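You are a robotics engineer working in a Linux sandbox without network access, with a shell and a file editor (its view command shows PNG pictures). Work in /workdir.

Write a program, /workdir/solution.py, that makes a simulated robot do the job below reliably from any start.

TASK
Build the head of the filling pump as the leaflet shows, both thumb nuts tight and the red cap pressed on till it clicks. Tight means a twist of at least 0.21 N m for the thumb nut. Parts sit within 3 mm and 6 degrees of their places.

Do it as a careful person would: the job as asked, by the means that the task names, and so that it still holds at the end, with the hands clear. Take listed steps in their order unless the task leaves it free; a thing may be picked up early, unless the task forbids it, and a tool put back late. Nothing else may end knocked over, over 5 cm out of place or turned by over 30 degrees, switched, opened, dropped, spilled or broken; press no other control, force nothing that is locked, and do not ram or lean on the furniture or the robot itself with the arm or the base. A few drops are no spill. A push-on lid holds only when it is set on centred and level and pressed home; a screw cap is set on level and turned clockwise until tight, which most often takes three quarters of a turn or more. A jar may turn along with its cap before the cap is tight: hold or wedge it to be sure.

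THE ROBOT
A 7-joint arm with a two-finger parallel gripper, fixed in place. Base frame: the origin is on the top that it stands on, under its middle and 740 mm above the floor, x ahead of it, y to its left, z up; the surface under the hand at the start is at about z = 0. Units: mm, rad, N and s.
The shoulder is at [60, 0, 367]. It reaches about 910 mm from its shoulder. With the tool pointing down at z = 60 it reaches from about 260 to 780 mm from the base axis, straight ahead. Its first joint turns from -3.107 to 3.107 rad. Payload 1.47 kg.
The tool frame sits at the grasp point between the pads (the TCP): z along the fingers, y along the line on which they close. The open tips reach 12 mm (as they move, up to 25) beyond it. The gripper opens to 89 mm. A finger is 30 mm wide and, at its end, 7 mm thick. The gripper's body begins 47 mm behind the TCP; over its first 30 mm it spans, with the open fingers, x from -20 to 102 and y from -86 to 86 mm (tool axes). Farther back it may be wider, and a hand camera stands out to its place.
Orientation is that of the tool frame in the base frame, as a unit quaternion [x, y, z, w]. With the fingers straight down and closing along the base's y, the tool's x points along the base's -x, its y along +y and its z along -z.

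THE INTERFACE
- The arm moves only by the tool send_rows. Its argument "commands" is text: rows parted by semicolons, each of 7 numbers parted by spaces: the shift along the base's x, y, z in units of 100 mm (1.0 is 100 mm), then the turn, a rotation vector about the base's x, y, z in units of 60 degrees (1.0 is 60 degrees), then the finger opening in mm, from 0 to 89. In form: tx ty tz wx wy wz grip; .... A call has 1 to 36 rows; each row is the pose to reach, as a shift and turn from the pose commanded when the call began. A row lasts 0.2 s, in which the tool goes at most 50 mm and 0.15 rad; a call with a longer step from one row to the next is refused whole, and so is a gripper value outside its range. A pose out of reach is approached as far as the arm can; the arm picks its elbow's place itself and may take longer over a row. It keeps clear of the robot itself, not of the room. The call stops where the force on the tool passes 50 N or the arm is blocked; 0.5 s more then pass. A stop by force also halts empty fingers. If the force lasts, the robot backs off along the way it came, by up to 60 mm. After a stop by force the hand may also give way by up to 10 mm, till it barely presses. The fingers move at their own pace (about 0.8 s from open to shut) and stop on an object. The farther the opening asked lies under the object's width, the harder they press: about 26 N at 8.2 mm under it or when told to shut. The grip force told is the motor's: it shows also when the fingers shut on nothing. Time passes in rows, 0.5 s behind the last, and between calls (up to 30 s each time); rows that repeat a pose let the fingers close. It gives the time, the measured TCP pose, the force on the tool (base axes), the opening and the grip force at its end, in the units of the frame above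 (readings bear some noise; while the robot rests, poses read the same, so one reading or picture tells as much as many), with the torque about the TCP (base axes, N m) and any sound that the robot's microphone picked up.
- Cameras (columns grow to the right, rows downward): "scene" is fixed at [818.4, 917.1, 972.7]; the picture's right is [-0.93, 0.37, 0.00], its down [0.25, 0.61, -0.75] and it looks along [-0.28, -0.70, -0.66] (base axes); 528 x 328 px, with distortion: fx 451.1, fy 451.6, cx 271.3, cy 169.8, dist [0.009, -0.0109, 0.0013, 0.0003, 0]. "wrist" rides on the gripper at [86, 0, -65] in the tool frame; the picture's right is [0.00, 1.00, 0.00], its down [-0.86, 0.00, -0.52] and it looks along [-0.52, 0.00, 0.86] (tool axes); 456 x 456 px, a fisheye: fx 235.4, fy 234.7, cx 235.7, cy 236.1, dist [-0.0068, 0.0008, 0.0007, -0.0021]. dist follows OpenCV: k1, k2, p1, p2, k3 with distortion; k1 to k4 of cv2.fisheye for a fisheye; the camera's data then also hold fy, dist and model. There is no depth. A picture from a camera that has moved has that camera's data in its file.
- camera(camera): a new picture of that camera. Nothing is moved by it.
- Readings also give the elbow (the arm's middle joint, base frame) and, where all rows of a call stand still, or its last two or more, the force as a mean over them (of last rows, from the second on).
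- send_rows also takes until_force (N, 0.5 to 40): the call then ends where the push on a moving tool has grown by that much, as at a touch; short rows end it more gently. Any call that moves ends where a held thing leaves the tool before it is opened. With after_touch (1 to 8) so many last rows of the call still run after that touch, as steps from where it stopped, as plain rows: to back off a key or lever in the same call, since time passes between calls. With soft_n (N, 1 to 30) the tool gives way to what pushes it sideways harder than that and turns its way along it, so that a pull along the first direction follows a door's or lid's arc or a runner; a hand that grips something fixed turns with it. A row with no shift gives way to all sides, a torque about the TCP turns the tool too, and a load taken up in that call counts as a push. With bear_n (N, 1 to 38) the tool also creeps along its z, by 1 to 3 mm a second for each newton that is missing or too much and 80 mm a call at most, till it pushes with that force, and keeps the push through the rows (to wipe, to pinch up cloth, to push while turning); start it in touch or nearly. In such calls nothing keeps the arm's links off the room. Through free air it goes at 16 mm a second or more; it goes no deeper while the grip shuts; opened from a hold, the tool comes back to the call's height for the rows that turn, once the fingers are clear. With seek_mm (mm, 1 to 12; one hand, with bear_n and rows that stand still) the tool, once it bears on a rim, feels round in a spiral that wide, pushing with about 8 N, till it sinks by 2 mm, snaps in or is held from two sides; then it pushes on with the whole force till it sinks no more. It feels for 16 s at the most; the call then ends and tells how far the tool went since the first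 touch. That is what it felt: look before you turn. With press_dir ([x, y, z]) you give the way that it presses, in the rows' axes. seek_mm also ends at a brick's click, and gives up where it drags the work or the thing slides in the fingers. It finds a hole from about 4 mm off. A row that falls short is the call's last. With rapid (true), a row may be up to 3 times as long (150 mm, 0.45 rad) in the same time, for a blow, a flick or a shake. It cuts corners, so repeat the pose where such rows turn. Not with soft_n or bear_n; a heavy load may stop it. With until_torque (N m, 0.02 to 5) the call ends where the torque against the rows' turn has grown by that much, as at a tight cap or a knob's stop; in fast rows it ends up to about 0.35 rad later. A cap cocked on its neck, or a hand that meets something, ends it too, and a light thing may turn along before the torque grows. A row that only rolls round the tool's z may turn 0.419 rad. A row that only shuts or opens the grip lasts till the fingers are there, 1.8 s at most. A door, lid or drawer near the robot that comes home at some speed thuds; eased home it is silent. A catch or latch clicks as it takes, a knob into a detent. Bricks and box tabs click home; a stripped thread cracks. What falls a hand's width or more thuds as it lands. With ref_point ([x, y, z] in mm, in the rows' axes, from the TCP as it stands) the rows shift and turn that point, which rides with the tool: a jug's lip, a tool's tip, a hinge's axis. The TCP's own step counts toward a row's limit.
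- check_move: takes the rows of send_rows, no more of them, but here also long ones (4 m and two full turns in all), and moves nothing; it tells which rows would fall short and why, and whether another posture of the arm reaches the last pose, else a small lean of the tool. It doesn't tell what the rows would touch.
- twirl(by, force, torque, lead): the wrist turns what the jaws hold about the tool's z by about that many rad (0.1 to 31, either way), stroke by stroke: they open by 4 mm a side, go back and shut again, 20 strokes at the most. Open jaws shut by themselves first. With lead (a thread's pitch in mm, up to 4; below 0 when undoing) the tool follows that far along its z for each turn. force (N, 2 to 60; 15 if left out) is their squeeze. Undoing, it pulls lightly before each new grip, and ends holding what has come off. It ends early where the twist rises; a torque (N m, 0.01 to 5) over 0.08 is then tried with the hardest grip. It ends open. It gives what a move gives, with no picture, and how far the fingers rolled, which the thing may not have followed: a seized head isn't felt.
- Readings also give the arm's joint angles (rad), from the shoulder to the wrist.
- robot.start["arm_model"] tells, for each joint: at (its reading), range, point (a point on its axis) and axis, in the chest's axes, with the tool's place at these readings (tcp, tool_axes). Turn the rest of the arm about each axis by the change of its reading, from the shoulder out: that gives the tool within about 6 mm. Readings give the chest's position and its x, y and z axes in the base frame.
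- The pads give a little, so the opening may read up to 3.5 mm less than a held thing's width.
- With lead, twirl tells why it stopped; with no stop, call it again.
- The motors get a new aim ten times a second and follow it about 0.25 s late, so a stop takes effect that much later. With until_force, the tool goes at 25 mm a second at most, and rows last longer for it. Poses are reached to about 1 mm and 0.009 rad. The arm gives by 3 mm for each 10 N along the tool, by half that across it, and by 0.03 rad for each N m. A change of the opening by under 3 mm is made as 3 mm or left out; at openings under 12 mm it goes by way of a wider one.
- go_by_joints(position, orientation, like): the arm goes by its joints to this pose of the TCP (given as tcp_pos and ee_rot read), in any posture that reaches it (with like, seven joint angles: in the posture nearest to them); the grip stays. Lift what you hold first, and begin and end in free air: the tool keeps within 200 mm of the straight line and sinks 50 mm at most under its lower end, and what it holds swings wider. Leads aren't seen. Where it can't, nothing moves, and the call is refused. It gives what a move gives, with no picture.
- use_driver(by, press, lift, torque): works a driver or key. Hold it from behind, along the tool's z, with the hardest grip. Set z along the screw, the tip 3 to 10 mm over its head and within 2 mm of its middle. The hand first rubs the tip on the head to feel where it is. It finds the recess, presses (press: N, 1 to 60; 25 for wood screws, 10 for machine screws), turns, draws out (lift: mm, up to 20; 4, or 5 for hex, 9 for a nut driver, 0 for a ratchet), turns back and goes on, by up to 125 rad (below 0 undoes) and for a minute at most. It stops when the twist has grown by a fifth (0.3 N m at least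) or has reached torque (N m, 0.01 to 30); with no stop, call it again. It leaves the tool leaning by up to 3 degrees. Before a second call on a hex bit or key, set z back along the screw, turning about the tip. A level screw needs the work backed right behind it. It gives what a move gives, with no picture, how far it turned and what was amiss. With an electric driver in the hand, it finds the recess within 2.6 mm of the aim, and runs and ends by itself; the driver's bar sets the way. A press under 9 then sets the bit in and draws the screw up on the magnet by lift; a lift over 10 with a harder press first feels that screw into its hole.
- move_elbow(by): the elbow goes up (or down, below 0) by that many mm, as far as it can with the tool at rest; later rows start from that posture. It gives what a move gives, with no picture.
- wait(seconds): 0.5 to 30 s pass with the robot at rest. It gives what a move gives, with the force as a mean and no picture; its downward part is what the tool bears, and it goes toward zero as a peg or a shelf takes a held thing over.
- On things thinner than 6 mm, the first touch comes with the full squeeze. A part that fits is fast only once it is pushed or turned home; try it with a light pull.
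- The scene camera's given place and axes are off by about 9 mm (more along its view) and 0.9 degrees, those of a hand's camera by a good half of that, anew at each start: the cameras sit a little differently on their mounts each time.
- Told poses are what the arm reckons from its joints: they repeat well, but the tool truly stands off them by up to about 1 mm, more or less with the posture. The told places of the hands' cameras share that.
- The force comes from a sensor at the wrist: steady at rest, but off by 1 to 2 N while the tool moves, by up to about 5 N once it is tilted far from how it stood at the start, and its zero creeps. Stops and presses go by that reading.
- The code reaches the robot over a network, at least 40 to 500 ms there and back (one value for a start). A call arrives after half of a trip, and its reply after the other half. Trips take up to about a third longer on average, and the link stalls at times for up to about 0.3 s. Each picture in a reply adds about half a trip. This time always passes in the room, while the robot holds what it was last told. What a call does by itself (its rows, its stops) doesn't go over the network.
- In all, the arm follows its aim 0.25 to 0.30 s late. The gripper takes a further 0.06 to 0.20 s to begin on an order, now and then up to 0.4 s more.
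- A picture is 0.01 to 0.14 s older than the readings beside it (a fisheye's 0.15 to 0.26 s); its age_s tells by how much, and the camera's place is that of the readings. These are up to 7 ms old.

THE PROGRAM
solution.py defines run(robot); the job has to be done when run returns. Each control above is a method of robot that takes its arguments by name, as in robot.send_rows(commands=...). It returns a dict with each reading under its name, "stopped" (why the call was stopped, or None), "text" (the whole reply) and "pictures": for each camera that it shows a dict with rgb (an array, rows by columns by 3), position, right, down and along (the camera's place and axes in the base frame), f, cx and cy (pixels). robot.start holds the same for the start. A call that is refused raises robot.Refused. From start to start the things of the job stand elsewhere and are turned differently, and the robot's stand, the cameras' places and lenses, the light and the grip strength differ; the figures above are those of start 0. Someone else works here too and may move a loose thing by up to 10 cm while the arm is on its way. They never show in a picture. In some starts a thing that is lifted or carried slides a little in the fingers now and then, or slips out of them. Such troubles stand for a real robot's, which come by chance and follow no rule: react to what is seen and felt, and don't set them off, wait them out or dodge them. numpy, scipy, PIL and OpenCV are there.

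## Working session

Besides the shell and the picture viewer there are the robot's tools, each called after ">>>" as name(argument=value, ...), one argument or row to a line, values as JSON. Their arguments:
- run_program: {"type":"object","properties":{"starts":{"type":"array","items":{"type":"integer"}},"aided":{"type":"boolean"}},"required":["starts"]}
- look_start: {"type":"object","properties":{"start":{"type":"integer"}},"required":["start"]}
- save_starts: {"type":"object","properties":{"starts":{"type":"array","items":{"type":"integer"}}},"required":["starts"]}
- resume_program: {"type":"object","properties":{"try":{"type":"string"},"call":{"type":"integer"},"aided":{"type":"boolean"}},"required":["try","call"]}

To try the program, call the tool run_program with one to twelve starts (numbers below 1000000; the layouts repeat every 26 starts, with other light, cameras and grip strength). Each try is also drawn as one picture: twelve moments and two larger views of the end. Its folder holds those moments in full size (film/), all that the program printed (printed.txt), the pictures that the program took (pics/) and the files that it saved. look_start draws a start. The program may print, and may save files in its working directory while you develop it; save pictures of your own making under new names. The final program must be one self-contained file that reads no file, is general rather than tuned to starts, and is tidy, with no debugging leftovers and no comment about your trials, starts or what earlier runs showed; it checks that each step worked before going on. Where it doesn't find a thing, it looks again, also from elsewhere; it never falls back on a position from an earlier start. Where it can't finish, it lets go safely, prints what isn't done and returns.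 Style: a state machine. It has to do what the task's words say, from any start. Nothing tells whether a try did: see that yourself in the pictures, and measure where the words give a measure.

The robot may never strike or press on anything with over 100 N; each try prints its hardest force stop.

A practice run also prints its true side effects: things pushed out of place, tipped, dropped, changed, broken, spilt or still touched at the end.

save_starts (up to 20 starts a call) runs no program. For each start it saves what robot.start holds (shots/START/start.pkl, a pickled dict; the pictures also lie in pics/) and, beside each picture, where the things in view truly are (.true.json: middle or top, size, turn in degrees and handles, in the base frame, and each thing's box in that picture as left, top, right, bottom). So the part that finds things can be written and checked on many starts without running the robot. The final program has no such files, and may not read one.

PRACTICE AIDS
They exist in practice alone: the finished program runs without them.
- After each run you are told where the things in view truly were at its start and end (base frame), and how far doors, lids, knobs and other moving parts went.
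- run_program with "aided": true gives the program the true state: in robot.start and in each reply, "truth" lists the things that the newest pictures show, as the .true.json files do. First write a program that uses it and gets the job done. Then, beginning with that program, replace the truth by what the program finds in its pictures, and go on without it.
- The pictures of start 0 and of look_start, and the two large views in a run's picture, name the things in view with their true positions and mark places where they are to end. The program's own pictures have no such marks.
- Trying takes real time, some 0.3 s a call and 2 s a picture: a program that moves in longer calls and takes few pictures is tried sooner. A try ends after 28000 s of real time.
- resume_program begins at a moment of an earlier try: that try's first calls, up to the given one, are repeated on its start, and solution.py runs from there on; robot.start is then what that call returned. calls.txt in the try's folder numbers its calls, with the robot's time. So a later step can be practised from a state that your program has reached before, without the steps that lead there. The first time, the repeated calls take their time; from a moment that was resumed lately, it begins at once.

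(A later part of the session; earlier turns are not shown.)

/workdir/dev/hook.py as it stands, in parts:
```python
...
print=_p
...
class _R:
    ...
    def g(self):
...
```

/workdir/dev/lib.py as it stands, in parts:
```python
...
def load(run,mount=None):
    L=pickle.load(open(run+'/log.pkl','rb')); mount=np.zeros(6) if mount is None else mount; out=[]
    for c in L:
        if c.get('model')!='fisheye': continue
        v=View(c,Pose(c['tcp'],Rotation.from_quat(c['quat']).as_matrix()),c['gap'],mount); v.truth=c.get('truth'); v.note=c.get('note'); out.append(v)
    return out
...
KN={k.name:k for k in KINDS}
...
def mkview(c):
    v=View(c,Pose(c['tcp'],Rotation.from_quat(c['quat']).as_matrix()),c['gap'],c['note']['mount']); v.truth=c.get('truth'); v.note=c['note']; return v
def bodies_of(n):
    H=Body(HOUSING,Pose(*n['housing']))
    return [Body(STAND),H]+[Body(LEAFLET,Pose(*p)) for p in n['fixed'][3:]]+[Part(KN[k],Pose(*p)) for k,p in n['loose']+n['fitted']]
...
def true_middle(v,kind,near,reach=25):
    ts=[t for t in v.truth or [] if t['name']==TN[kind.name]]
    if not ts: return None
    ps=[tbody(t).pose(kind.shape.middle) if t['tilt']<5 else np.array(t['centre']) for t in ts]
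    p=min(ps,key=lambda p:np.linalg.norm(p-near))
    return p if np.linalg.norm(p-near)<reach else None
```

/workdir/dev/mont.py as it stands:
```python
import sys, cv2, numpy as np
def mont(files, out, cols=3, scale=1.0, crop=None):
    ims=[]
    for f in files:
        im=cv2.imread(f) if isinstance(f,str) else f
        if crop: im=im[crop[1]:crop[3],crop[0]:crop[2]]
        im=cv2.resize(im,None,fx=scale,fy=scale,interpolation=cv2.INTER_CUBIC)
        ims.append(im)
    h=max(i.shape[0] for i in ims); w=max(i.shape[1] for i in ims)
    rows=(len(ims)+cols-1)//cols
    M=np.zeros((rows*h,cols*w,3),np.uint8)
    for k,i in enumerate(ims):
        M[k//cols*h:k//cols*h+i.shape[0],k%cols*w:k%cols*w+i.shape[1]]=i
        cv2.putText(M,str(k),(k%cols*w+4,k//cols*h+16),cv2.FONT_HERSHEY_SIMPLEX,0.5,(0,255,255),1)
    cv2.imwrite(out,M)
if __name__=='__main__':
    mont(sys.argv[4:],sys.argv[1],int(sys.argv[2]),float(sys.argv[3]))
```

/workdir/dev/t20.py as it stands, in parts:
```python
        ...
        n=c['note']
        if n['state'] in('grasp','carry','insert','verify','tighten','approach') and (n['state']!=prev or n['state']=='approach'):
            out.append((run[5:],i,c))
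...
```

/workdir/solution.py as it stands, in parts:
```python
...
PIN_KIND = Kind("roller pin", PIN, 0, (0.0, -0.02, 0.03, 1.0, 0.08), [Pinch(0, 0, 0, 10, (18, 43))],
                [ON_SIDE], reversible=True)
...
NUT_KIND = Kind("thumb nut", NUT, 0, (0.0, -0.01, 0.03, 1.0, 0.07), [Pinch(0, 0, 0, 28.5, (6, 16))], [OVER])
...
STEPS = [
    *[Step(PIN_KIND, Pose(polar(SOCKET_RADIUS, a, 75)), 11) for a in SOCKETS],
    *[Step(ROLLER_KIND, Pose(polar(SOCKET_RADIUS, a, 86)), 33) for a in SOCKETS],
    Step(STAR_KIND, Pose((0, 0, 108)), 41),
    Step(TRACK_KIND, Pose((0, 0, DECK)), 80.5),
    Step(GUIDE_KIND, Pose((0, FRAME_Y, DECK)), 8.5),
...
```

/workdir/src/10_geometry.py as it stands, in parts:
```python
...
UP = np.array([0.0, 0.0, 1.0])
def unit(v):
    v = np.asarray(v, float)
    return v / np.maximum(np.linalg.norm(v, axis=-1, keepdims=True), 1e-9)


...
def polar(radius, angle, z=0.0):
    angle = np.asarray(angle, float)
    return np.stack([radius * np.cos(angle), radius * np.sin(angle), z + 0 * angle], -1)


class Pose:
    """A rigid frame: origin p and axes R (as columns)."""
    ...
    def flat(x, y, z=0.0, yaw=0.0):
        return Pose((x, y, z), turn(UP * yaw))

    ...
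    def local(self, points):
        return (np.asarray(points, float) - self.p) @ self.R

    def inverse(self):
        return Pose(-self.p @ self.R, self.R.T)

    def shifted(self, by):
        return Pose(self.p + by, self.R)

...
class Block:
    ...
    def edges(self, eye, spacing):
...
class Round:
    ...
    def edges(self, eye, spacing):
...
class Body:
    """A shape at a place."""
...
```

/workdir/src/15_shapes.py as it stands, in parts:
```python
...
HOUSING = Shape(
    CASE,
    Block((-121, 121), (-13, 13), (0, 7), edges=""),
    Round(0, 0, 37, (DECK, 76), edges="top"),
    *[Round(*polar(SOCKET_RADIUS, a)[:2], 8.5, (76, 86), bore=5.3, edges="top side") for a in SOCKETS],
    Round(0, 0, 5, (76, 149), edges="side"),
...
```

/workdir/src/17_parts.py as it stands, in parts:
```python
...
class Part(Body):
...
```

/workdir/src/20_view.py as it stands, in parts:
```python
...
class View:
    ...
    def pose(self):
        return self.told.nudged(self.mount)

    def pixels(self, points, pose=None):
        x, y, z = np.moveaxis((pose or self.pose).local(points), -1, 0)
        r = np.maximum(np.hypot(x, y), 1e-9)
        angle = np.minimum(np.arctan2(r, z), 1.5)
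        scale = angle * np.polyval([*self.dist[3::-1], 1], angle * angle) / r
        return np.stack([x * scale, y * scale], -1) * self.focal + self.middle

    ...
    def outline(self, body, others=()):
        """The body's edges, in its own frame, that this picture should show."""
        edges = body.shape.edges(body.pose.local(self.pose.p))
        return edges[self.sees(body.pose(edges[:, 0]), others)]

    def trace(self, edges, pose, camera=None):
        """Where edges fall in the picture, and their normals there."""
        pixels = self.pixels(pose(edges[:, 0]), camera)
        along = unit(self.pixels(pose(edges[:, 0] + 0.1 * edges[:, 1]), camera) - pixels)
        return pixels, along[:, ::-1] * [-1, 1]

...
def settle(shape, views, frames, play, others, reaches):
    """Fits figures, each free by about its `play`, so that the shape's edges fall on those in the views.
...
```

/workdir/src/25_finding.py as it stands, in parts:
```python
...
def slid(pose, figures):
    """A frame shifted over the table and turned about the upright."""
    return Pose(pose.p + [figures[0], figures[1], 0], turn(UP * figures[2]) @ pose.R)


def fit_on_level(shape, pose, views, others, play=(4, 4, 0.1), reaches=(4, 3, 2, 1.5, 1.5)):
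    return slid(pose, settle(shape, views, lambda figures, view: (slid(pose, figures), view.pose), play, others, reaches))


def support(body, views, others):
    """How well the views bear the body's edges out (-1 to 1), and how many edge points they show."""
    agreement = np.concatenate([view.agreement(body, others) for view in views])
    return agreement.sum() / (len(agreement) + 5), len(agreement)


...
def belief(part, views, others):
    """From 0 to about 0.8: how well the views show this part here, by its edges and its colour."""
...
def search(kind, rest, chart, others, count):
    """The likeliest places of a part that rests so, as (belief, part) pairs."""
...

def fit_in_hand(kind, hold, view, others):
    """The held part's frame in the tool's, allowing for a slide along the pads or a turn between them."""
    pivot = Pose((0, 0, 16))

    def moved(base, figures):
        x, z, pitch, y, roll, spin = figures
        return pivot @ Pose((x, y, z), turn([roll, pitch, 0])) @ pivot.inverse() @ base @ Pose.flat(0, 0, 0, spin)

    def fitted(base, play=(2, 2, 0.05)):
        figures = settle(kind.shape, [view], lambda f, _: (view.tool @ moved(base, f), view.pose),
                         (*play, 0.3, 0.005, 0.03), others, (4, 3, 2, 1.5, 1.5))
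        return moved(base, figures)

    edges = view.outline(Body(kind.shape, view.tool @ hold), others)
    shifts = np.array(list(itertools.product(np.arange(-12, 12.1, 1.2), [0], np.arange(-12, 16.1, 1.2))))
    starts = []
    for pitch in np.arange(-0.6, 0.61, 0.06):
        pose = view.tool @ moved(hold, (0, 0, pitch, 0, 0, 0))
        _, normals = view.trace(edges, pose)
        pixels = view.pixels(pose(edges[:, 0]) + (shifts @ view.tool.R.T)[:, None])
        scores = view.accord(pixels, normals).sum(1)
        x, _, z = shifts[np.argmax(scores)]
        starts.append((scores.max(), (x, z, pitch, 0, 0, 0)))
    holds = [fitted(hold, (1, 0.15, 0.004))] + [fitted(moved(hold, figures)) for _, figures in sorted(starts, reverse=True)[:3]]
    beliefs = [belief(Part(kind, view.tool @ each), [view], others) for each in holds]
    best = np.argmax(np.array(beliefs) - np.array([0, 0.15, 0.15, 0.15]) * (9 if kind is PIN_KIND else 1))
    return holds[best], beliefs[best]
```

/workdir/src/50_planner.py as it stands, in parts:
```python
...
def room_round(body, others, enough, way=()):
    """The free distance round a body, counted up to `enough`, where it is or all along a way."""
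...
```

```bash
cd /workdir; cat > dev/t22.py <<'E'
exec(open('dev/lib.py').read())
P=pickle.load(open('dev/pics013.pkl','rb'))
import collections,re
def fit(kind,hold,view,others,play):
    def moved(f): return Pose(hold.p+[f[0],f[1],f[2]],hold.R)@Pose.flat(0,0,0,f[3])
    f=settle(kind.shape,[view],lambda f,_:(view.tool@moved(f),view.pose),play,others,(4,3,2,1.5,1.5))
    return moved(f)
E=collections.defaultdict(list); first={}
for run,i,c in P:
    n=c['note']
    if n['state']=='carry' and n['hold']: first[run]=Pose(*n['hold'])
    if n['state']!='insert' or not n['hold']: continue
    tr=open('runs/'+run+'/trace.txt').read().split('\n')
    k=[j for j,l in enumerate(tr) if l.endswith(' pic %d'%i)][0]
    end=next((j for j in range(k,len(tr)) if '==' in tr[j]),None)
    if end is None or not('release' in tr[end] or 'press' in tr[end]): continue
    m=re.search(r'\[([-\d. ]+)\] F \[([-\d. ]+)\]',tr[end-1]); tcp=np.array(m[1].split(),float); F=np.array(m[2].split(),float)
    v=mkview(c); kind=KN[n['kind']]; hold=Pose(*n['hold']); others=bodies_of(n); goal=Pose(*n['goal']); H=others[1]
    h=fit(kind,hold,v,others,(1.5,0.3,0.15,0.03))
    held=Body(kind.shape,v.tool@h)
    Hp=fit_on_level(HOUSING,H.pose,[v],[o for o in others if o is not H]+[held],play=(1.5,1.5,0.005),reaches=(3,2,1.5,1.5))
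    g2=Hp@H.pose.inverse()@goal
    def err(g,h): 
        T=g@h.inverse(); return ((tcp-T.p)@T.R)[:2]
    t=true_middle(v,kind,v.tool(hold(kind.shape.middle)))
    if t is not None and np.abs(v.tool.local(t)-hold(kind.shape.middle)).max()>4: continue
    E[kind.name].append([*err(goal,first[run]),*err(goal,h),*err(g2,first[run]),*err(g2,h),*(F@v.tool.R)[:2]])
for k in sorted(E):
    a=np.array(E[k]); print(k,len(a))
    for j,nm in enumerate(['prior','fit','prior+refit','fit+refit','F']): print('    %-12s'%nm,a[:,2*j:2*j+2].mean(0),np.sqrt((a[:,2*j:2*j+2]**2).mean(0)),np.abs(a[:,2*j:2*j+2]).max(0))
E
OMP_NUM_THREADS=1 timeout 500 python dev/t22.py
```

```text
cover 4
    prior        [-0.06  0.22] [0.67 0.42] [1.21 0.59]
    fit          [-0.29  0.08] [0.32 0.28] [0.52 0.43]
    prior+refit  [-0.45  0.01] [0.73 0.2 ] [1.43 0.29]
    fit+refit    [-0.69 -0.13] [0.7  0.21] [0.87 0.37]
    F            [-0.25  0.03] [1.07 0.23] [2.05 0.36]
curved track 7
    prior        [ 0.11 -0.08] [0.42 0.65] [0.79 0.88]
    fit          [-0.11 -0.07] [0.32 0.36] [0.57 0.66]
    prior+refit  [ 0.11 -0.32] [0.73 1.21] [1.65 2.1 ]
    fit+refit    [-0.13 -0.31] [0.4  0.87] [0.66 1.48]
    F            [ 0.17 -0.14] [0.47 1.18] [0.77 2.88]
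red cap 3
    prior        [ 0.09 -0.47] [0.37 0.5 ] [0.56 0.72]
    fit          [ 0.07 -0.14] [0.29 0.29] [0.4  0.36]
    prior+refit  [-1.3  -0.71] [1.58 0.71] [2.52 0.78]
    fit+refit    [-1.32 -0.38] [1.57 0.43] [2.5  0.63]
    F            [-0.37  0.04] [0.98 0.34] [1.55 0.42]
roller 34
    prior        [-0.3  -0.11] [0.95 0.61] [2.21 1.26]
    fit          [-0.11 -0.03] [0.46 0.38] [1.1  0.71]
    prior+refit  [-0.39 -0.22] [1.08 0.8 ] [2.67 1.88]
    fit+refit    [-0.21 -0.14] [0.6  0.52] [1.37 1.09]
    F            [-0.22  0.18] [0.73 0.67] [2.74 3.  ]
roller pin 37
    prior        [-1.14 -0.08] [3.24 0.64] [15.91  1.59]
    fit          [-1.26  0.06] [3.18 0.44] [16.16  0.9 ]
    prior+refit  [-1.33 -0.23] [3.3 0.7] [15.89  1.49]
    fit+refit    [-1.45 -0.08] [3.23 0.37] [16.15  0.83]
    F            [-1.08 -0.07] [1.82 1.01] [5.37 2.81]
rotor star 4
    prior        [0.12 0.01] [0.77 0.47] [1.42 0.62]
    fit          [-0.4  -0.13] [0.54 0.26] [0.82 0.39]
    prior+refit  [0.06 0.04] [0.81 0.48] [1.43 0.63]
    fit+refit    [-0.46 -0.09] [0.54 0.33] [0.81 0.43]
    F            [-0.79  0.3 ] [1.64 0.8 ] [3.25 1.58]
thumb nut 7
    prior        [ 0.69 -0.4 ] [2.26 0.6 ] [5.61 1.38]
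    fit          [ 0.01 -0.04] [1.75 0.37] [3.87 0.56]
    prior+refit  [ 0.27 -0.62] [2.27 1.01] [5.3  1.95]
    fit+refit    [-0.41 -0.26] [1.88 0.66] [3.57 1.13]
    F            [-1.45 -0.09] [1.76 0.95] [2.87 1.92]
tube guide 4
    prior        [-1.05 -0.43] [1.15 0.62] [1.55 0.85]
    fit          [-0.8   0.23] [1.12 0.49] [1.69 0.61]
    prior+refit  [-1.16 -0.6 ] [1.45 0.77] [2.16 1.06]
    fit+refit    [-0.92  0.06] [1.6  0.36] [2.6 0.5]
    F            [-0.8   0.36] [1.67 0.67] [3.12 1.2 ]
```

```bash
cd /workdir; sed -i "s/^    E\[kind.name\].append/    if np.abs(err(goal,h)).max()>1.2: print(run,i,kind.name,err(goal,first[run]),err(goal,h),(F@v.tool.R)[:2],'true-est',None if t is None else v.tool.local(t)-h(kind.shape.middle),'calls',end-k)\n    E[kind.name].append/" dev/t22.py; OMP_NUM_THREADS=1 timeout 500 python dev/t22.py | head -24
```

```text
012_start33 12 roller pin [-15.91   0.54] [-16.16   0.87] [-0.4 -0.1] true-est [ 0.88 -0.35 -0.09] calls 14
012_start33 56 tube guide [-1.55 -0.78] [-1.69  0.19] [-0.3 -0.1] true-est [ 0.89 -0.08  0.08] calls 16
012_start33 77 thumb nut [-0.93 -1.38] [-1.7  -0.56] [-1.84 -1.  ] true-est [0.44 0.32 0.39] calls 5
012_start46 12 roller pin [-10.26   0.6 ] [-9.65  0.59] [-0.1  0. ] true-est [ 0.42 -0.88 -0.52] calls 5
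013_start53 63 thumb nut [ 5.61 -0.  ] [3.87 0.09] [-0.47 -0.05] true-est [ 0.29  0.56 -0.43] calls 5
013_start55 72 thumb nut [-1.02 -0.54] [-1.83 -0.38] [-1.96 -1.92] true-est [ 1.96 -0.03 -0.26] calls 6
013_start56 17 roller pin [0.18 0.23] [-1.84  0.82] [-5.37  1.2 ] true-est [ 2.28  0.42 -1.28] calls 8
013_start56 56 tube guide [-0.83 -0.38] [-1.26  0.59] [-3.12  1.2 ] true-est [ 2.58 -0.36  0.08] calls 6
cover 4
    prior        [-0.06  0.22] [0.67 0.42] [1.21 0.59]
    fit          [-0.29  0.08] [0.32 0.28] [0.52 0.43]
    prior+refit  [-0.45  0.01] [0.73 0.2 ] [1.43 0.29]
    fit+refit    [-0.69 -0.13] [0.7  0.21] [0.87 0.37]
    F            [-0.25  0.03] [1.07 0.23] [2.05 0.36]
curved track 7
    prior        [ 0.11 -0.08] [0.42 0.65] [0.79 0.88]
    fit          [-0.11 -0.07] [0.32 0.36] [0.57 0.66]
    prior+refit  [ 0.11 -0.32] [0.73 1.21] [1.65 2.1 ]
    fit+refit    [-0.13 -0.31] [0.4  0.87] [0.66 1.48]
    F            [ 0.17 -0.14] [0.47 1.18] [0.77 2.88]
red cap 3
    prior        [ 0.09 -0.47] [0.37 0.5 ] [0.56 0.72]
    fit          [ 0.07 -0.14] [0.29 0.29] [0.4  0.36]
    prior+refit  [-1.3  -0.71] [1.58 0.71] [2.52 0.78]
```

```bash
cd /workdir; grep -A16 "pic 12$" runs/012_start33/trace.txt | cut -c1-190; grep -A8 "pic 63$" runs/013_start53/trace.txt | cut -c1-190;  grep -B8 -A32 "pic 22$" runs/013_start54/trace.txt | cut -c1-170 | head -50
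```

```text
 35   90   pic 12
 35   90    hold d [11.90 -0.13 4.30] [-0.0 4.2 0.0] b 0.52 ('true-est', '[-11.1 -0.1 -4.4]', 'tilt', 0)
 39   96    send_rows {'until_force': 6, 'soft_n': 2} [320.5 150.0 132.9] F [-0.2 -0.1 -0.2] gap 9.9 20.6    
 40   98    send_rows {'until_force': 6, 'soft_n': 2} [320.8 150.2 131.8] F [0.0 -0.1 0.6] gap 9.9 21.0 stopped in row 2: the force on the tool changed by as much as was asked; the commanded
 41   99    send_rows {'until_force': 6, 'soft_n': 2} [321.2 150.4 131.8] F [-0.2 -0.1 0.6] gap 9.9 20.4 stopped in row 3: the force on the tool changed by as much as was asked; the commande
 42  100    send_rows {'until_force': 6, 'soft_n': 2} [321.6 150.8 131.9] F [-0.3 -0.1 0.4] gap 9.9 21.2 stopped in row 2: the force on the tool changed by as much as was asked; the commande
 43  102    send_rows {'until_force': 6, 'soft_n': 2} [322.0 151.0 131.9] F [-0.2 -0.1 0.4] gap 9.9 21.0 stopped in row 4: the force on the tool changed by as much as was asked; the commande
 44  103    send_rows {'until_force': 6, 'soft_n': 2} [322.6 151.2 131.9] F [0.0 -0.1 0.4] gap 9.9 21.1 stopped in row 2: the force on the tool changed by as much as was asked; the commanded
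 45  105    send_rows {'until_force': 6, 'soft_n': 2} [323.1 151.5 131.9] F [-0.2 0.0 0.3] gap 9.9 21.6 stopped in row 4: the force on the tool changed by as much as was asked; the commanded
 48  107   pic 13
 48  107    hold d [7.81 -0.34 6.34] [0.1 1.0 0.0] b 0.40 ('true-est', '[-19.1 0.7 -11.1]', 'tilt', 4)
 52  113    send_rows {'until_force': 6, 'soft_n': 2} [313.8 148.9 140.1] F [0.2 0.3 0.0] gap 9.9 20.6    
 53  114    send_rows {'until_force': 6, 'soft_n': 2} [314.0 149.1 136.6] F [0.0 0.2 -0.3] gap 9.9 21.0    
 54  116    send_rows {'until_force': 6, 'soft_n': 2} [313.9 149.2 133.0] F [-0.4 0.1 -0.3] gap 9.9 21.0    
 54  116 == release 0 tcp [314 149 133]
 54  116    ended off goal (housing axes) roller pin [0.51 0.36 -0.09] ang 0.3 toolx [0.0 1.0 -0.1]
 56  119 == verify 0 tcp [313 149 205]
307  584   pic 63
307  584    hold thumb nut d [-0.79 -0.03 -0.02] [-0.0 -0.0 -0.0] b 0.48 ('true-est', '[0.7 0.6 -1.3]', 'tilt', 1)
311  589    send_rows until=6 soft_=2 [440.6 -60.0 179.6] F [-0.2 0.6 0.5] T [-0.020 -0.050 0.000] gap 28.9 27.6    
312  590    send_rows until=6 soft_=2 [440.8 -59.9 177.4] F [-0.4 0.6 0.3] T [-0.040 -0.070 0.010] gap 28.9 27.5    
313  591    send_rows until=6 soft_=2 [440.8 -60.1 175.3] F [0.4 0.6 0.3] T [-0.070 -0.060 0.000] gap 28.9 27.0    
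313  591 == release 10 tcp [441 -60 175]
313  591    ended off goal (housing axes) thumb nut [-0.06 -0.31 7.79] ang 0.5 toolx [0.8 0.2 0.5]
315  595 == verify 10 tcp [441 -60 225]
316  595   pic 64
```

```bash
cd /workdir; cat > dev/t23.py <<'E'
exec(open('dev/lib.py').read())
P=pickle.load(open('dev/pics013.pkl','rb'))
import collections
def scan(kind,hold,view,others,slides):
    out=[]
    for s in slides:
        start=(view.tool@hold).shifted(-s*UP)
        ax=view.tool.R
        def moved(f): return Pose(start.p+f[0]*unit(np.cross(ax[:,1],UP))+f[1]*ax[:,1]+f[2]*UP,start.R)@Pose.flat(0,0,0,f[3])
        f=settle(kind.shape,[view],lambda f,_:(moved(f),view.pose),(0.6,0.3,0.6,0.03),others,(3,2,1.5))
        p=moved(f); out.append((support(Body(kind.shape,p),[view],others)[0],belief(Part(kind,p),[view],others),*(view.tool.local(p.p)-hold.p)))
    return np.array(out)
R=[]
t0=time.time()
for run,i,c in P:
    n=c['note']
    if n['state'] not in('carry','insert') or not n['hold']: continue
    v=mkview(c); kind=KN[n['kind']]; hold=Pose(*n['hold']); others=bodies_of(n)
    t=true_middle(v,kind,v.tool(hold(kind.shape.middle)))
    if t is None: continue
    e0=v.tool.local(t)-hold(kind.shape.middle)
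    if np.abs(e0).max()>3.5: continue
    R.append((run,i,kind.name,scan(kind,hold,v,others,np.arange(-14,16.1,2))))
pickle.dump(R,open('dev/r23.pkl','wb')); print(time.time()-t0,len(R))
E
OMP_NUM_THREADS=1 timeout 560 python dev/t23.py
cat > dev/t24.py <<'E'
import pickle,numpy as np,collections
np.set_printoptions(precision=2,suppress=True,linewidth=170)
R=pickle.load(open('dev/r23.pkl','rb'))
M=collections.defaultdict(list)
for run,i,k,a in R:
    d=np.linalg.norm(a[:,2:],axis=1); near=d<2.5; far=d>3.5
    for col in (0,1):
        M[k,col].append((a[near,col].max(),a[far,col].max()))
    if a[near,0].max()-a[far,0].max()<0.03: print(run,i,k,a[:,0])
for k in sorted(M):
    m=np.array(M[k]); g=m[:,0]-m[:,1]; print(k,len(m),'true',m[:,0].mean().round(2),'margin min',np.sort(g)[:4],'mean',g.mean().round(2))
E
python dev/t24.py
```

```text
76.23544883728027 210
012_start33 12 roller pin [ 0.3   0.36  0.25  0.18  0.15  0.17  0.13  0.12 -0.07  0.01  0.04  0.01 -0.04 -0.15  0.    0.  ]
012_start33 18 roller pin [ 0.25  0.23  0.21  0.25  0.2   0.14  0.19  0.2   0.07  0.01  0.05  0.11 -0.07 -0.25  0.    0.  ]
012_start46 12 roller pin [0.17 0.12 0.09 0.06 0.06 0.01 0.22 0.36 0.17 0.09 0.17 0.22 0.15 0.22 0.55 0.52]
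013_start53 21 roller pin [ 0.26  0.22  0.21  0.25  0.22  0.2   0.25  0.28  0.07  0.07  0.04  0.05 -0.02 -0.01 -0.08 -0.09]
013_start66 11 roller pin [ 0.3   0.24  0.23  0.23  0.25  0.21  0.27  0.31  0.08  0.11  0.1   0.08  0.01 -0.03 -0.02 -0.04]
013_start66 16 roller pin [ 0.28  0.24  0.2   0.18  0.14  0.11  0.16  0.28  0.13 -0.07 -0.02  0.01 -0.01 -0.01 -0.01 -0.02]
013_start67 21 roller pin [ 0.26  0.24  0.26  0.25  0.29  0.21  0.26  0.28  0.04  0.06  0.08  0.05 -0.   -0.   -0.02 -0.02]
('cover', 0) 8 true 0.62 margin min [0.08 0.15 0.19 0.24] mean 0.25
('cover', 1) 8 true 0.53 margin min [0.08 0.18 0.2  0.22] mean 0.25
('curved track', 0) 15 true 0.73 margin min [0.17 0.2  0.21 0.22] mean 0.28
('curved track', 1) 15 true 0.73 margin min [0.17 0.2  0.21 0.22] mean 0.28
('red cap', 0) 6 true 0.5 margin min [0.22 0.29 0.32 0.34] mean 0.31
('red cap', 1) 6 true 0.29 margin min [0.16 0.17 0.19 0.21] mean 0.2
('roller', 0) 69 true 0.53 margin min [0.05 0.06 0.09 0.16] mean 0.4
('roller', 1) 69 true 0.31 margin min [0.01 0.03 0.03 0.04] mean 0.23
('roller pin', 0) 77 true 0.45 margin min [-0.22 -0.19 -0.05 -0.01] mean 0.14
('roller pin', 1) 77 true 0.45 margin min [-0.19 -0.14 -0.05 -0.01] mean 0.14
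('rotor star', 0) 8 true 0.7 margin min [0.4  0.4  0.4  0.42] mean 0.44
('rotor star', 1) 8 true 0.68 margin min [0.35 0.45 0.45 0.46] mean 0.46
('thumb nut', 0) 15 true 0.58 margin min [0.04 0.05 0.15 0.24] mean 0.31
('thumb nut', 1) 15 true 0.58 margin min [0.04 0.05 0.15 0.24] mean 0.31
('tube guide', 0) 12 true 0.62 margin min [0.08 0.1  0.31 0.32] mean 0.34
('tube guide', 1) 12 true 0.56 margin min [0.08 0.1  0.29 0.3 ] mean 0.32
```

```bash
cd /workdir; cat > dev/t25.py <<'E'
exec(open('dev/lib.py').read())
ims=[]
for a in sys.argv[1:]:
    run,i=a.split(':'); L=[c for c in pickle.load(open('runs/'+run+'/log.pkl','rb')) if c.get('model')=='fisheye']; v=mkview(L[int(i)]); n=v.note
    P=v.tool@Pose(*n['hold']) if n['hold'] else Pose(*n['part']); b=Part(KN[n['kind']],P)
    c=v.pixels(b.middle).astype(int); lo=np.clip(c-[36,60],0,336); 
    im=cv2.resize(v.rgb[lo[1]:lo[1]+120,lo[0]:lo[0]+72,::-1].astype(np.uint8),None,fx=3,fy=3,interpolation=cv2.INTER_CUBIC)
    im2=im.copy()
    for p in (v.pixels(b.pose(v.outline(b,[])[:,0]))-lo+0.5)*3-0.5: cv2.circle(im2,(int(round(p[0])),int(round(p[1]))),1,(0,255,255),-1)
    ims.append(np.hstack([im,im2]))
mont(ims,'v/a.png',3,1.0)
E
grep -n "pic\|insert" runs/013_start54/trace.txt | tail -12; python dev/t25.py 012_start33:12 012_start46:12 013_start53:21 013_start66:11 013_start54:22 013_start54:23
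```

```text
10: 16   26   pic 7
11: 18   29   pic 8
29: 21   65   pic 9
31: 24   71   pic 10
34: 29   77   pic 11
36: 31   84 == insert 0 tcp [339 -55 225]
37: 33   86   pic 12
60: 88  147   pic 13
65: 89  147   pic 14
70: 90  147   pic 15
75: 91  147   pic 16
80: 92  147   pic 17Traceback (most recent call last):
  File "/workdir/dev/t25.py", line 4, in <module>
    run,i=a.split(':'); L=[c for c in pickle.load(open('runs/'+run+'/log.pkl','rb')) if c.get('model')=='fisheye']; v=mkview(L[int(i)]); n=v.note
                                                                                                                             ~^^^^^^^^
IndexError: list index out of range
```

View /workdir/v/a.png

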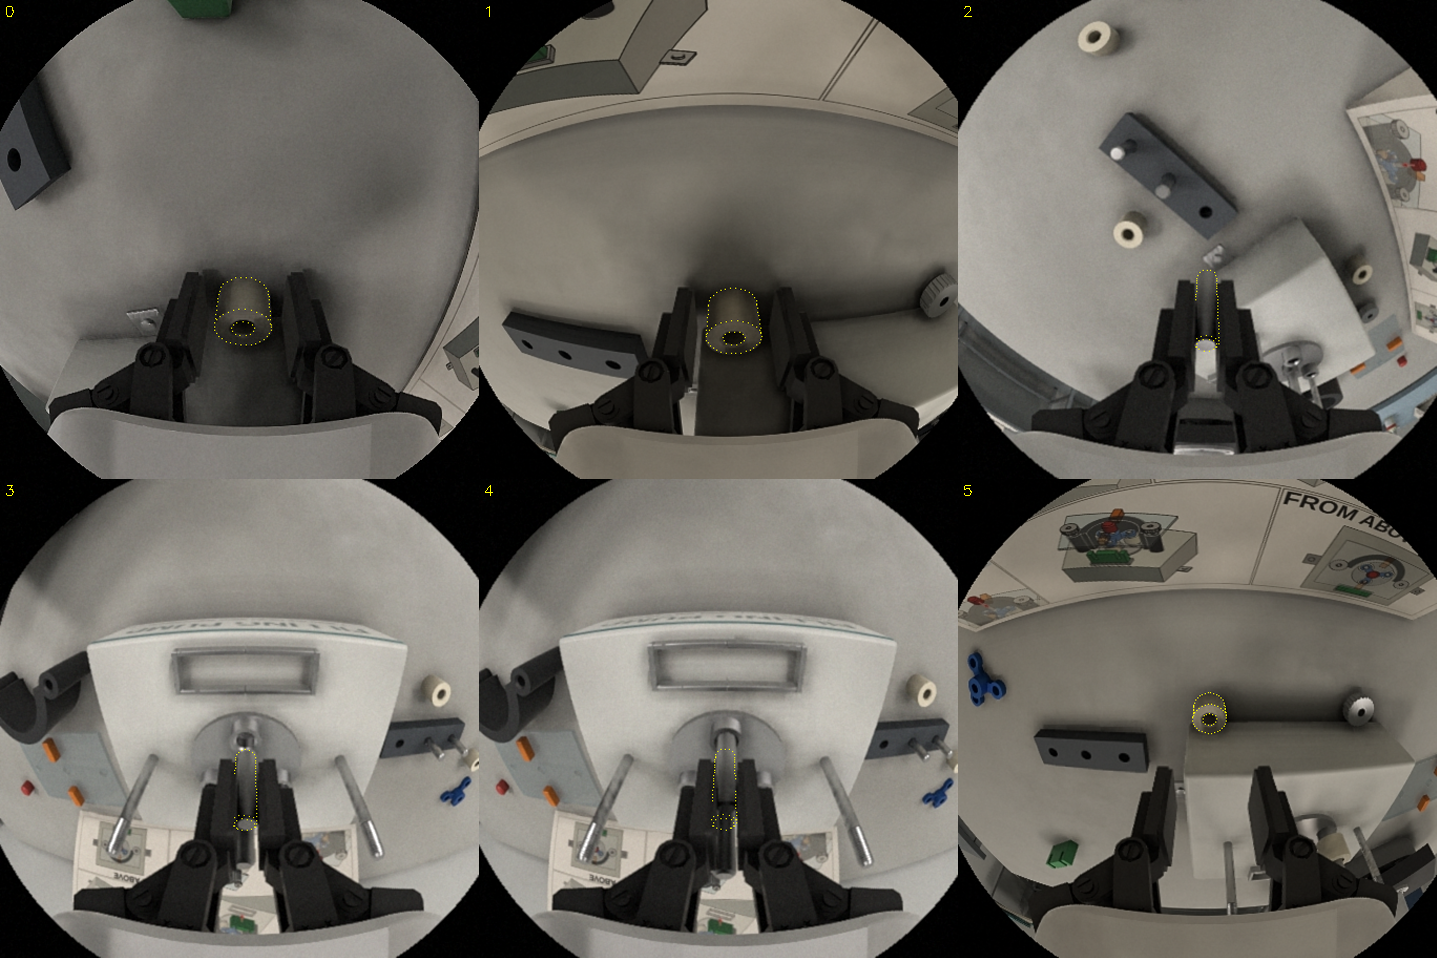

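```bash
cd /workdir; python dev/t25.py 012_start33:12 012_start46:12 013_start53:21 013_start66:11 013_start54:12 013_start54:13
```

```text
(no output)
```

View /workdir/v/a.png

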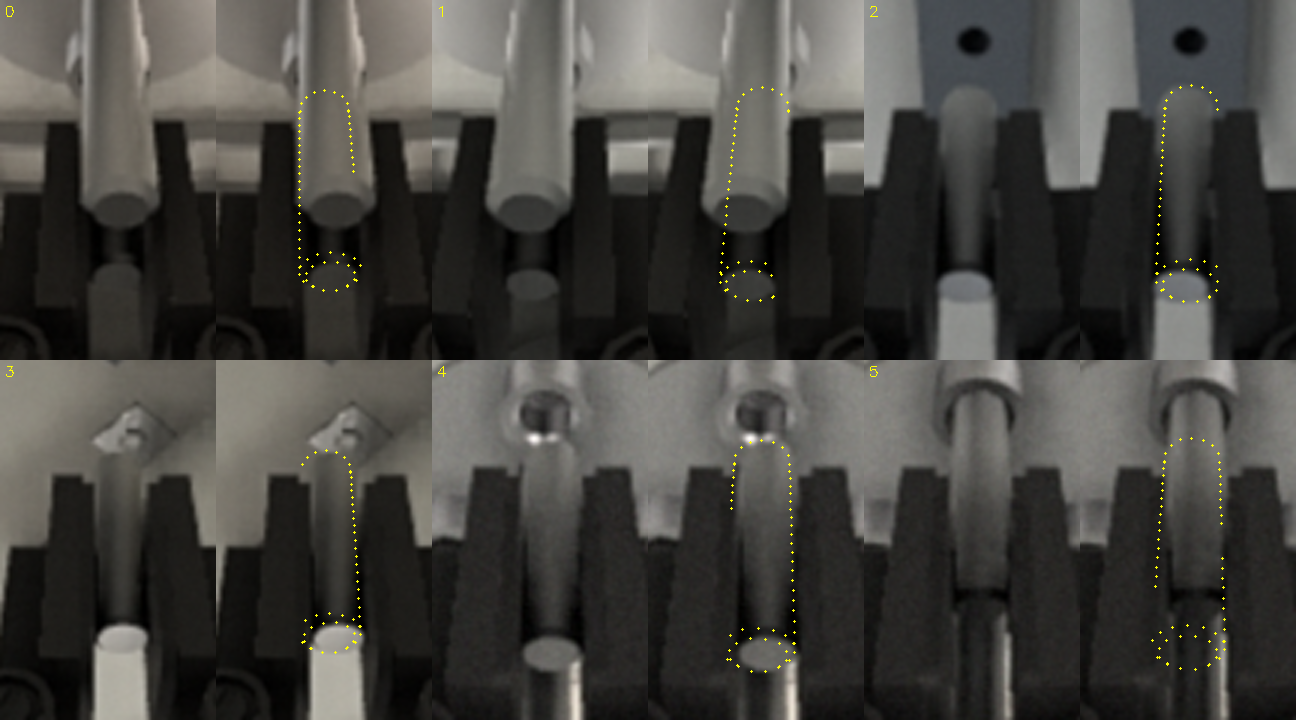

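```bash
cd /workdir
cat > dev/t26.py <<'E'
exec(open('dev/lib.py').read())
P=pickle.load(open('dev/pics013.pkl','rb'))
import collections
M=collections.defaultdict(list); last={}
for run,i,c in P:
    n=c['note']
    if n['state'] not in('verify','tighten'): continue
    v=mkview(c); kind=KN[n['kind']]; others=bodies_of(n); goal=Pose(*n['goal'])
    st=STEPS[len(n['fitted'])]
    if kind is NUT_KIND and n['state']=='verify': goal=goal.shifted(7.2*UP)
    def sc(p):
        p=fit_on_level(kind.shape,p,[v],others,(0.7,0.7,0.01),(3,2,1.5)); return support(Body(kind.shape,p),[v],others)
    s=[sc(goal.shifted(z*UP))[0] for z in (-6,0,2,4,6,9,12)]
    # the next step's part is not there yet
    nxt=STEPS[min(len(n['fitted'])+1,12)]; others2=others+[Part(kind,goal)]
    p=Pose(*n['housing'])@nxt.seat; p=fit_on_level(nxt.kind.shape,p,[v],others2,(0.7,0.7,0.01),(3,2,1.5))
    if len(n['fitted'])<12: M['absent',nxt.kind.name].append(support(Body(nxt.kind.shape,p),[v],others2))
    M[n['state'],kind.name].append(s+[sc(goal)[1]])
for k in sorted(M):
    a=np.array(M[k])
    if k[0]=='absent': print(k,len(a),np.sort(a[:,0])[::-1][:5])
    else: print(k,len(a),'mean',a.mean(0),'lowest',np.sort(a[:,1])[:4],'margin',np.sort(a[:,1]-a[:,3:7].max(1))[:4])
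E
OMP_NUM_THREADS=1 timeout 500 python dev/t26.py
cat > dev/t27.py <<'E'
exec(open('dev/lib.py').read())
P=pickle.load(open('dev/pics013.pkl','rb'))
import collections
M=collections.defaultdict(list); rng=np.random.default_rng(0)
for run,i,c in P:
    n=c['note']
    if n['state'] not in('approach','grasp'): continue
    v=mkview(c); B=bodies_of(n)
    for part in B[3:3+len(n['loose'])]:
        if part.kind is PIN_KIND: continue
        others=[b for b in B if b is not part]
        def ev(pose):
            b=Part(part.kind,pose); whole=len(b.shape.edges(pose.local(v.pose.p)))
            if np.linalg.norm(v.pose.p-b.middle)>380 or len(v.outline(b,others))<0.4*whole: return None
            b=Part(part.kind,fit_on_level(b.shape,pose,[v],others,reaches=(6,4,3,2,1.5,1.5)))
            return belief(b,[v],others),support(b,[v],others)[0]
        t=true_middle(v,part.kind,part.middle,8)
        e=ev(part.pose)
        if e and t is not None: M[part.kind.name,'there'].append(e)
        a=rng.uniform(0,7); p=part.pose.shifted(polar(rng.uniform(20,100),a))
        if room_round(Body(part.shape,p),others,3.0)>2:
            e=ev(p)
            if e: M[part.kind.name,'gone'].append(e)
for k in sorted(M):
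    a=np.array(M[k]); o=1 if k[1]=='there' else -1
    print(k,len(a),'belief',np.sort(a[:,0])[::o][:5],'support',np.sort(a[:,1])[::o][:5])
E
OMP_NUM_THREADS=1 timeout 500 python dev/t27.py
```

```text
('absent', 'cover') 4 [ 0.09  0.02 -0.03 -0.07]
('absent', 'curved track') 10 [0.11 0.1  0.09 0.08 0.08]
('absent', 'red cap') 6 [ 0.09  0.06  0.05 -0.02 -0.06]
('absent', 'roller') 36 [0.19 0.17 0.14 0.13 0.11]
('absent', 'roller pin') 25 [0.39 0.25 0.22 0.21 0.18]
('absent', 'rotor star') 10 [0.11 0.1  0.09 0.09 0.08]
('absent', 'thumb nut') 12 [0.07 0.01 0.   0.   0.  ]
('absent', 'tube guide') 8 [0.1  0.08 0.06 0.06 0.05]
('tighten', 'thumb nut') 7 mean [ 0.21  0.48  0.5   0.46  0.21  0.15  0.19 69.29] lowest [0.28 0.44 0.48 0.5 ] margin [-0.02  0.    0.02  0.02]
('verify', 'cover') 4 mean [  0.41   0.58   0.49   0.27   0.11   0.1    0.09 175.25] lowest [0.57 0.58 0.58 0.59] margin [0.25 0.29 0.31 0.39]
('verify', 'curved track') 8 mean [  0.5    0.69   0.63   0.52   0.44   0.34   0.29 170.88] lowest [0.66 0.66 0.67 0.67] margin [0.12 0.13 0.16 0.16]
('verify', 'red cap') 3 mean [ 0.3   0.74  0.72  0.62  0.23  0.16  0.15 69.67] lowest [0.73 0.74 0.76] margin [0.11 0.12 0.13]
('verify', 'roller') 34 mean [ 0.4   0.6   0.57  0.52  0.36  0.25  0.24 68.71] lowest [0.36 0.44 0.44 0.48] margin [0.01 0.03 0.03 0.03]
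('verify', 'roller pin') 37 mean [ 0.29  0.43  0.41  0.33  0.29  0.26  0.29 61.76] lowest [-0.2   0.21  0.24  0.25] margin [-0.1  -0.06 -0.    0.  ]
('verify', 'rotor star') 10 mean [  0.41   0.7    0.69   0.67   0.39   0.31   0.26 198.2 ] lowest [0.66 0.67 0.68 0.69] margin [0.   0.01 0.01 0.02]
('verify', 'thumb nut') 7 mean [ 0.15  0.58  0.59  0.54  0.16  0.28  0.27 73.71] lowest [0.4  0.51 0.54 0.6 ] margin [-0.06 -0.06 -0.03 -0.01]
('verify', 'tube guide') 4 mean [  0.42   0.61   0.54   0.46   0.38   0.33   0.25 196.25] lowest [0.59 0.6  0.62 0.63] margin [0.09 0.1  0.19 0.23]
('cover', 'gone') 14 belief [0.11 0.03 0.03 0.02 0.02] support [0.16 0.12 0.11 0.07 0.06]
('cover', 'there') 25 belief [0.41 0.41 0.44 0.45 0.46] support [0.41 0.45 0.51 0.52 0.53]
('curved track', 'gone') 17 belief [0.07 0.06 0.05 0.03 0.03] support [0.09 0.09 0.07 0.05 0.05]
('curved track', 'there') 20 belief [0.65 0.69 0.74 0.74 0.74] support [0.69 0.74 0.74 0.74 0.75]
('pin block', 'gone') 92 belief [0.65 0.6  0.53 0.36 0.22] support [0.69 0.66 0.53 0.36 0.34]
('pin block', 'there') 150 belief [0.39 0.4  0.4  0.41 0.45] support [0.6  0.62 0.62 0.62 0.63]
('red cap', 'gone') 22 belief [0.1  0.08 0.04 0.02 0.02] support [0.2  0.15 0.1  0.09 0.09]
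('red cap', 'there') 27 belief [0.5  0.52 0.54 0.55 0.55] support [0.57 0.58 0.61 0.61 0.62]
('roller', 'gone') 177 belief [0.17 0.16 0.15 0.14 0.13] support [0.18 0.18 0.17 0.16 0.15]
('roller', 'there') 239 belief [0.17 0.18 0.18 0.19 0.19] support [0.49 0.49 0.5  0.5  0.52]
('rotor star', 'gone') 73 belief [0.11 0.09 0.09 0.07 0.07] support [0.23 0.18 0.18 0.16 0.14]
('rotor star', 'there') 57 belief [0.52 0.55 0.61 0.61 0.62] support [0.7 0.7 0.7 0.7 0.7]
('thumb nut', 'gone') 41 belief [0.11 0.06 0.05 0.04 0.04] support [0.11 0.06 0.05 0.04 0.04]
('thumb nut', 'there') 52 belief [0.34 0.4  0.45 0.49 0.5 ] support [0.34 0.43 0.45 0.49 0.5 ]
('tube guide', 'gone') 69 belief [0.34 0.21 0.15 0.13 0.1 ] support [0.39 0.34 0.34 0.23 0.22]
('tube guide', 'there') 84 belief [0.39 0.42 0.49 0.49 0.5 ] support [0.46 0.56 0.56 0.57 0.57]
```

```bash
cd /workdir; python - <<'E'
import pickle,numpy as np
s=pickle.load(open('shots/0/start.pkl','rb')); print(s['arm_model']['range']); print([k for k in s])
E
sed -n '/268  549/,/276  599/p' runs/013_start55/trace.txt | cut -c1-200; grep -n "SHORT" runs/013*/trace.txt | cut -c1-200 | head -20
```

```text
[[-3.05433, 3.05433], [-2.02458, 2.05949], [-3.05433, 3.05433], [-0.05236, 3.15905], [-3.05433, 3.05433], [-1.65806, 3.10669], [-3.05433, 3.05433]]
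['stopped', 'text', 'time_s', 'tcp_pos', 'ee_rot', 'ft_force', 'torque', 'finger_gap', 'finger_force', 'joint angles', 'elbow', 'chest position', 'chest axes', 'pictures', 'arm_model']
268  549   pic 58
268  549 == choose 10 tcp [312 349 211]
268  549    cpu 30
268  549 == approach 10 tcp [312 349 211]
268  549    thumb nut [204.3 -141.4 8.0] cost 1.86 tilt 10 tips [-0.0 6.3 6.6] w 28.5 ways 2 q [-1.06 -0.35 0.35 3.04 0.22 0.62 3.00]
272  590   pic 59
272  590    follow thumb nut True [1.0 1.9 0.0] b 0.54
274  595    send_rows until=6 [204.2 -138.0 79.1] F [-0.8 0.1 0.6] T [-0.020 -0.140 -0.020] gap 40.5 0.0   SHORT 
276  599 Setback: the hand did not get to the part: 
runs/013_start55/trace.txt:245:274  595    send_rows until=6 [204.2 -138.0 79.1] F [-0.8 0.1 0.6] T [-0.020 -0.140 -0.020] gap 40.5 0.0   SHORT 
runs/013_start55/trace.txt:284:322  896    send_rows until=6 [203.3 -137.7 76.8] F [-1.0 0.3 0.8] T [-0.050 -0.160 -0.010] gap 40.5 0.2   SHORT 
```

```bash
cd /workdir; python - <<'E'
s=open('src/25_finding.py').read()
i=s.index('def fit_in_hand')
s=s[:i]+'''def fit_upright(shape, pose, views, others, shifts):
    """Fits the shape near each of these shifts up from its frame, as (support, frame) pairs."""
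    fits = []
    for start in (pose.shifted(shift * UP) for shift in shifts):
        figures = settle(shape, views, lambda f, view: (slid(start, f).shifted(f[3] * UP), view.pose),
                         (0.7, 0.7, 0.03, 0.4), others, (4, 3, 2, 1.5))
        body = Body(shape, slid(start, figures).shifted(figures[3] * UP))
        fits.append((support(body, views, others)[0], body.pose))
    return fits


def fit_in_hand(kind, hold, view, others):
    """The held part's frame in the tool's, allowing for its having slid down between the pads."""
    steady, *slides = fit_upright(kind.shape, view.tool @ hold, [view], others, [0, *range(-4, -17, -2)])
    best = max(slides, key=lambda fit: fit[0])
    return view.tool.inverse() @ (best if best[0] > max(steady[0] + 0.08, 0.3) else steady)[1]
'''
open('src/25_finding.py','w').write(s)
E
cat > dev/t28.py <<'E'
exec(open('dev/lib.py').read())
P=pickle.load(open('dev/pics013.pkl','rb'))
import collections
M=collections.defaultdict(list)
for run,i,c in P:
    n=c['note']
    if n['state'] not in('carry','insert') or not n['hold'] or n['kind']=='roller pin': continue
    v=mkview(c); kind=KN[n['kind']]; hold=Pose(*n['hold']); others=bodies_of(n)
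    t=true_middle(v,kind,v.tool(hold(kind.shape.middle)))
    if t is None: continue
    m=kind.shape.middle; e0=v.tool.local(t)-hold(m)
    if np.abs(e0).max()>3.5:
        print('real',run,i,kind.name,e0,'->',v.tool.local(t)-fit_in_hand(kind,hold,v,others)(m)); continue
    row=[]
    for s in (0,3,5,7,10,13):
        h=v.tool.inverse()@(v.tool@hold).shifted(s*UP)
        row.append(v.tool.R@(v.tool.local(t)-fit_in_hand(kind,h,v,others)(m)))
    M[kind.name].append(row)
for k in M:
    a=np.array(M[k]); print(k,len(a),'max |z|',np.abs(a[...,2]).max(0),'rms xy',np.sqrt((a[...,:2]**2).sum(-1).mean(0)),'n z>2.5',(np.abs(a[...,2])>2.5).sum(0))
E
OMP_NUM_THREADS=1 timeout 560 python dev/t28.py
```

```text
real 013_start53 41 rotor star [ 8.94 -6.37  5.6 ] -> [ 8.91 -5.9   5.77]
real 013_start53 42 rotor star [ 9.33 -5.69  4.98] -> [ 8.92 -5.62  4.81]
real 013_start56 41 rotor star [-9.49  5.64  0.8 ] -> [-9.78  5.25  0.81]
real 013_start56 45 rotor star [-8.9   5.39 -0.46] -> [-8.81  5.11 -0.13]
real 013_start56 46 rotor star [-8.91  5.08  0.23] -> [-9.28  5.4   0.27]
real 013_start56 51 curved track [2.57 0.25 6.38] -> [ 0.94 -0.63 -1.04]
real 013_start57 41 rotor star [8.86 5.96 5.69] -> [8.83 5.89 5.89]
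real 013_start57 42 rotor star [9.34 6.11 5.3 ] -> [8.78 6.15 5.07]
real 013_start66 41 rotor star [-8.06 -5.93 -0.27] -> [-8.22 -6.84 -0.26]
real 013_start66 42 rotor star [-8.48 -6.19  0.3 ] -> [-8.79 -6.42  0.31]
real 013_start72 44 rotor star [-9.93 -6.29  0.34] -> [-9.58 -6.05  0.31]
real 013_start72 45 rotor star [-8.99 -6.32  0.31] -> [-9.46 -6.23  0.25]
real 013_start76 41 rotor star [-11.27  -5.94   0.33] -> [-11.39  -5.15   0.04]
real 013_start76 42 rotor star [-10.9   -6.46   1.15] -> [-11.1   -6.85   1.06]
roller 69 max |z| [1.52 2.81 1.5  1.5  2.2  1.5 ] rms xy [1.33 1.69 1.47 1.47 1.33 1.47] n z>2.5 [0 5 0 0 0 0]
rotor star 8 max |z| [0.81 2.63 1.05 1.05 1.76 1.05] rms xy [1.3  1.44 1.68 1.68 1.72 1.68] n z>2.5 [0 1 0 0 0 0]
curved track 15 max |z| [1.56 1.51 1.25 1.25 1.56 1.25] rms xy [1.15 1.18 1.18 1.18 1.18 1.18] n z>2.5 [0 0 0 0 0 0]
tube guide 12 max |z| [0.74 1.69 1.69 1.69 1.63 1.69] rms xy [1.93 2.16 2.06 2.06 2.15 2.06] n z>2.5 [0 0 0 0 0 0]
cover 8 max |z| [0.82 1.74 0.53 0.53 1.01 0.53] rms xy [1.21 1.24 1.31 1.31 1.09 1.31] n z>2.5 [0 0 0 0 0 0]
thumb nut 15 max |z| [0.85 3.12 4.19 6.14 2.28 2.41] rms xy [0.97 1.85 1.43 1.51 1.27 1.35] n z>2.5 [0 5 2 1 0 0]
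red cap 6 max |z| [0.33 1.13 1.12 1.12 0.33 1.12] rms xy [1.04 1.44 1.22 1.22 1.04 1.22] n z>2.5 [0 0 0 0 0 0]
```

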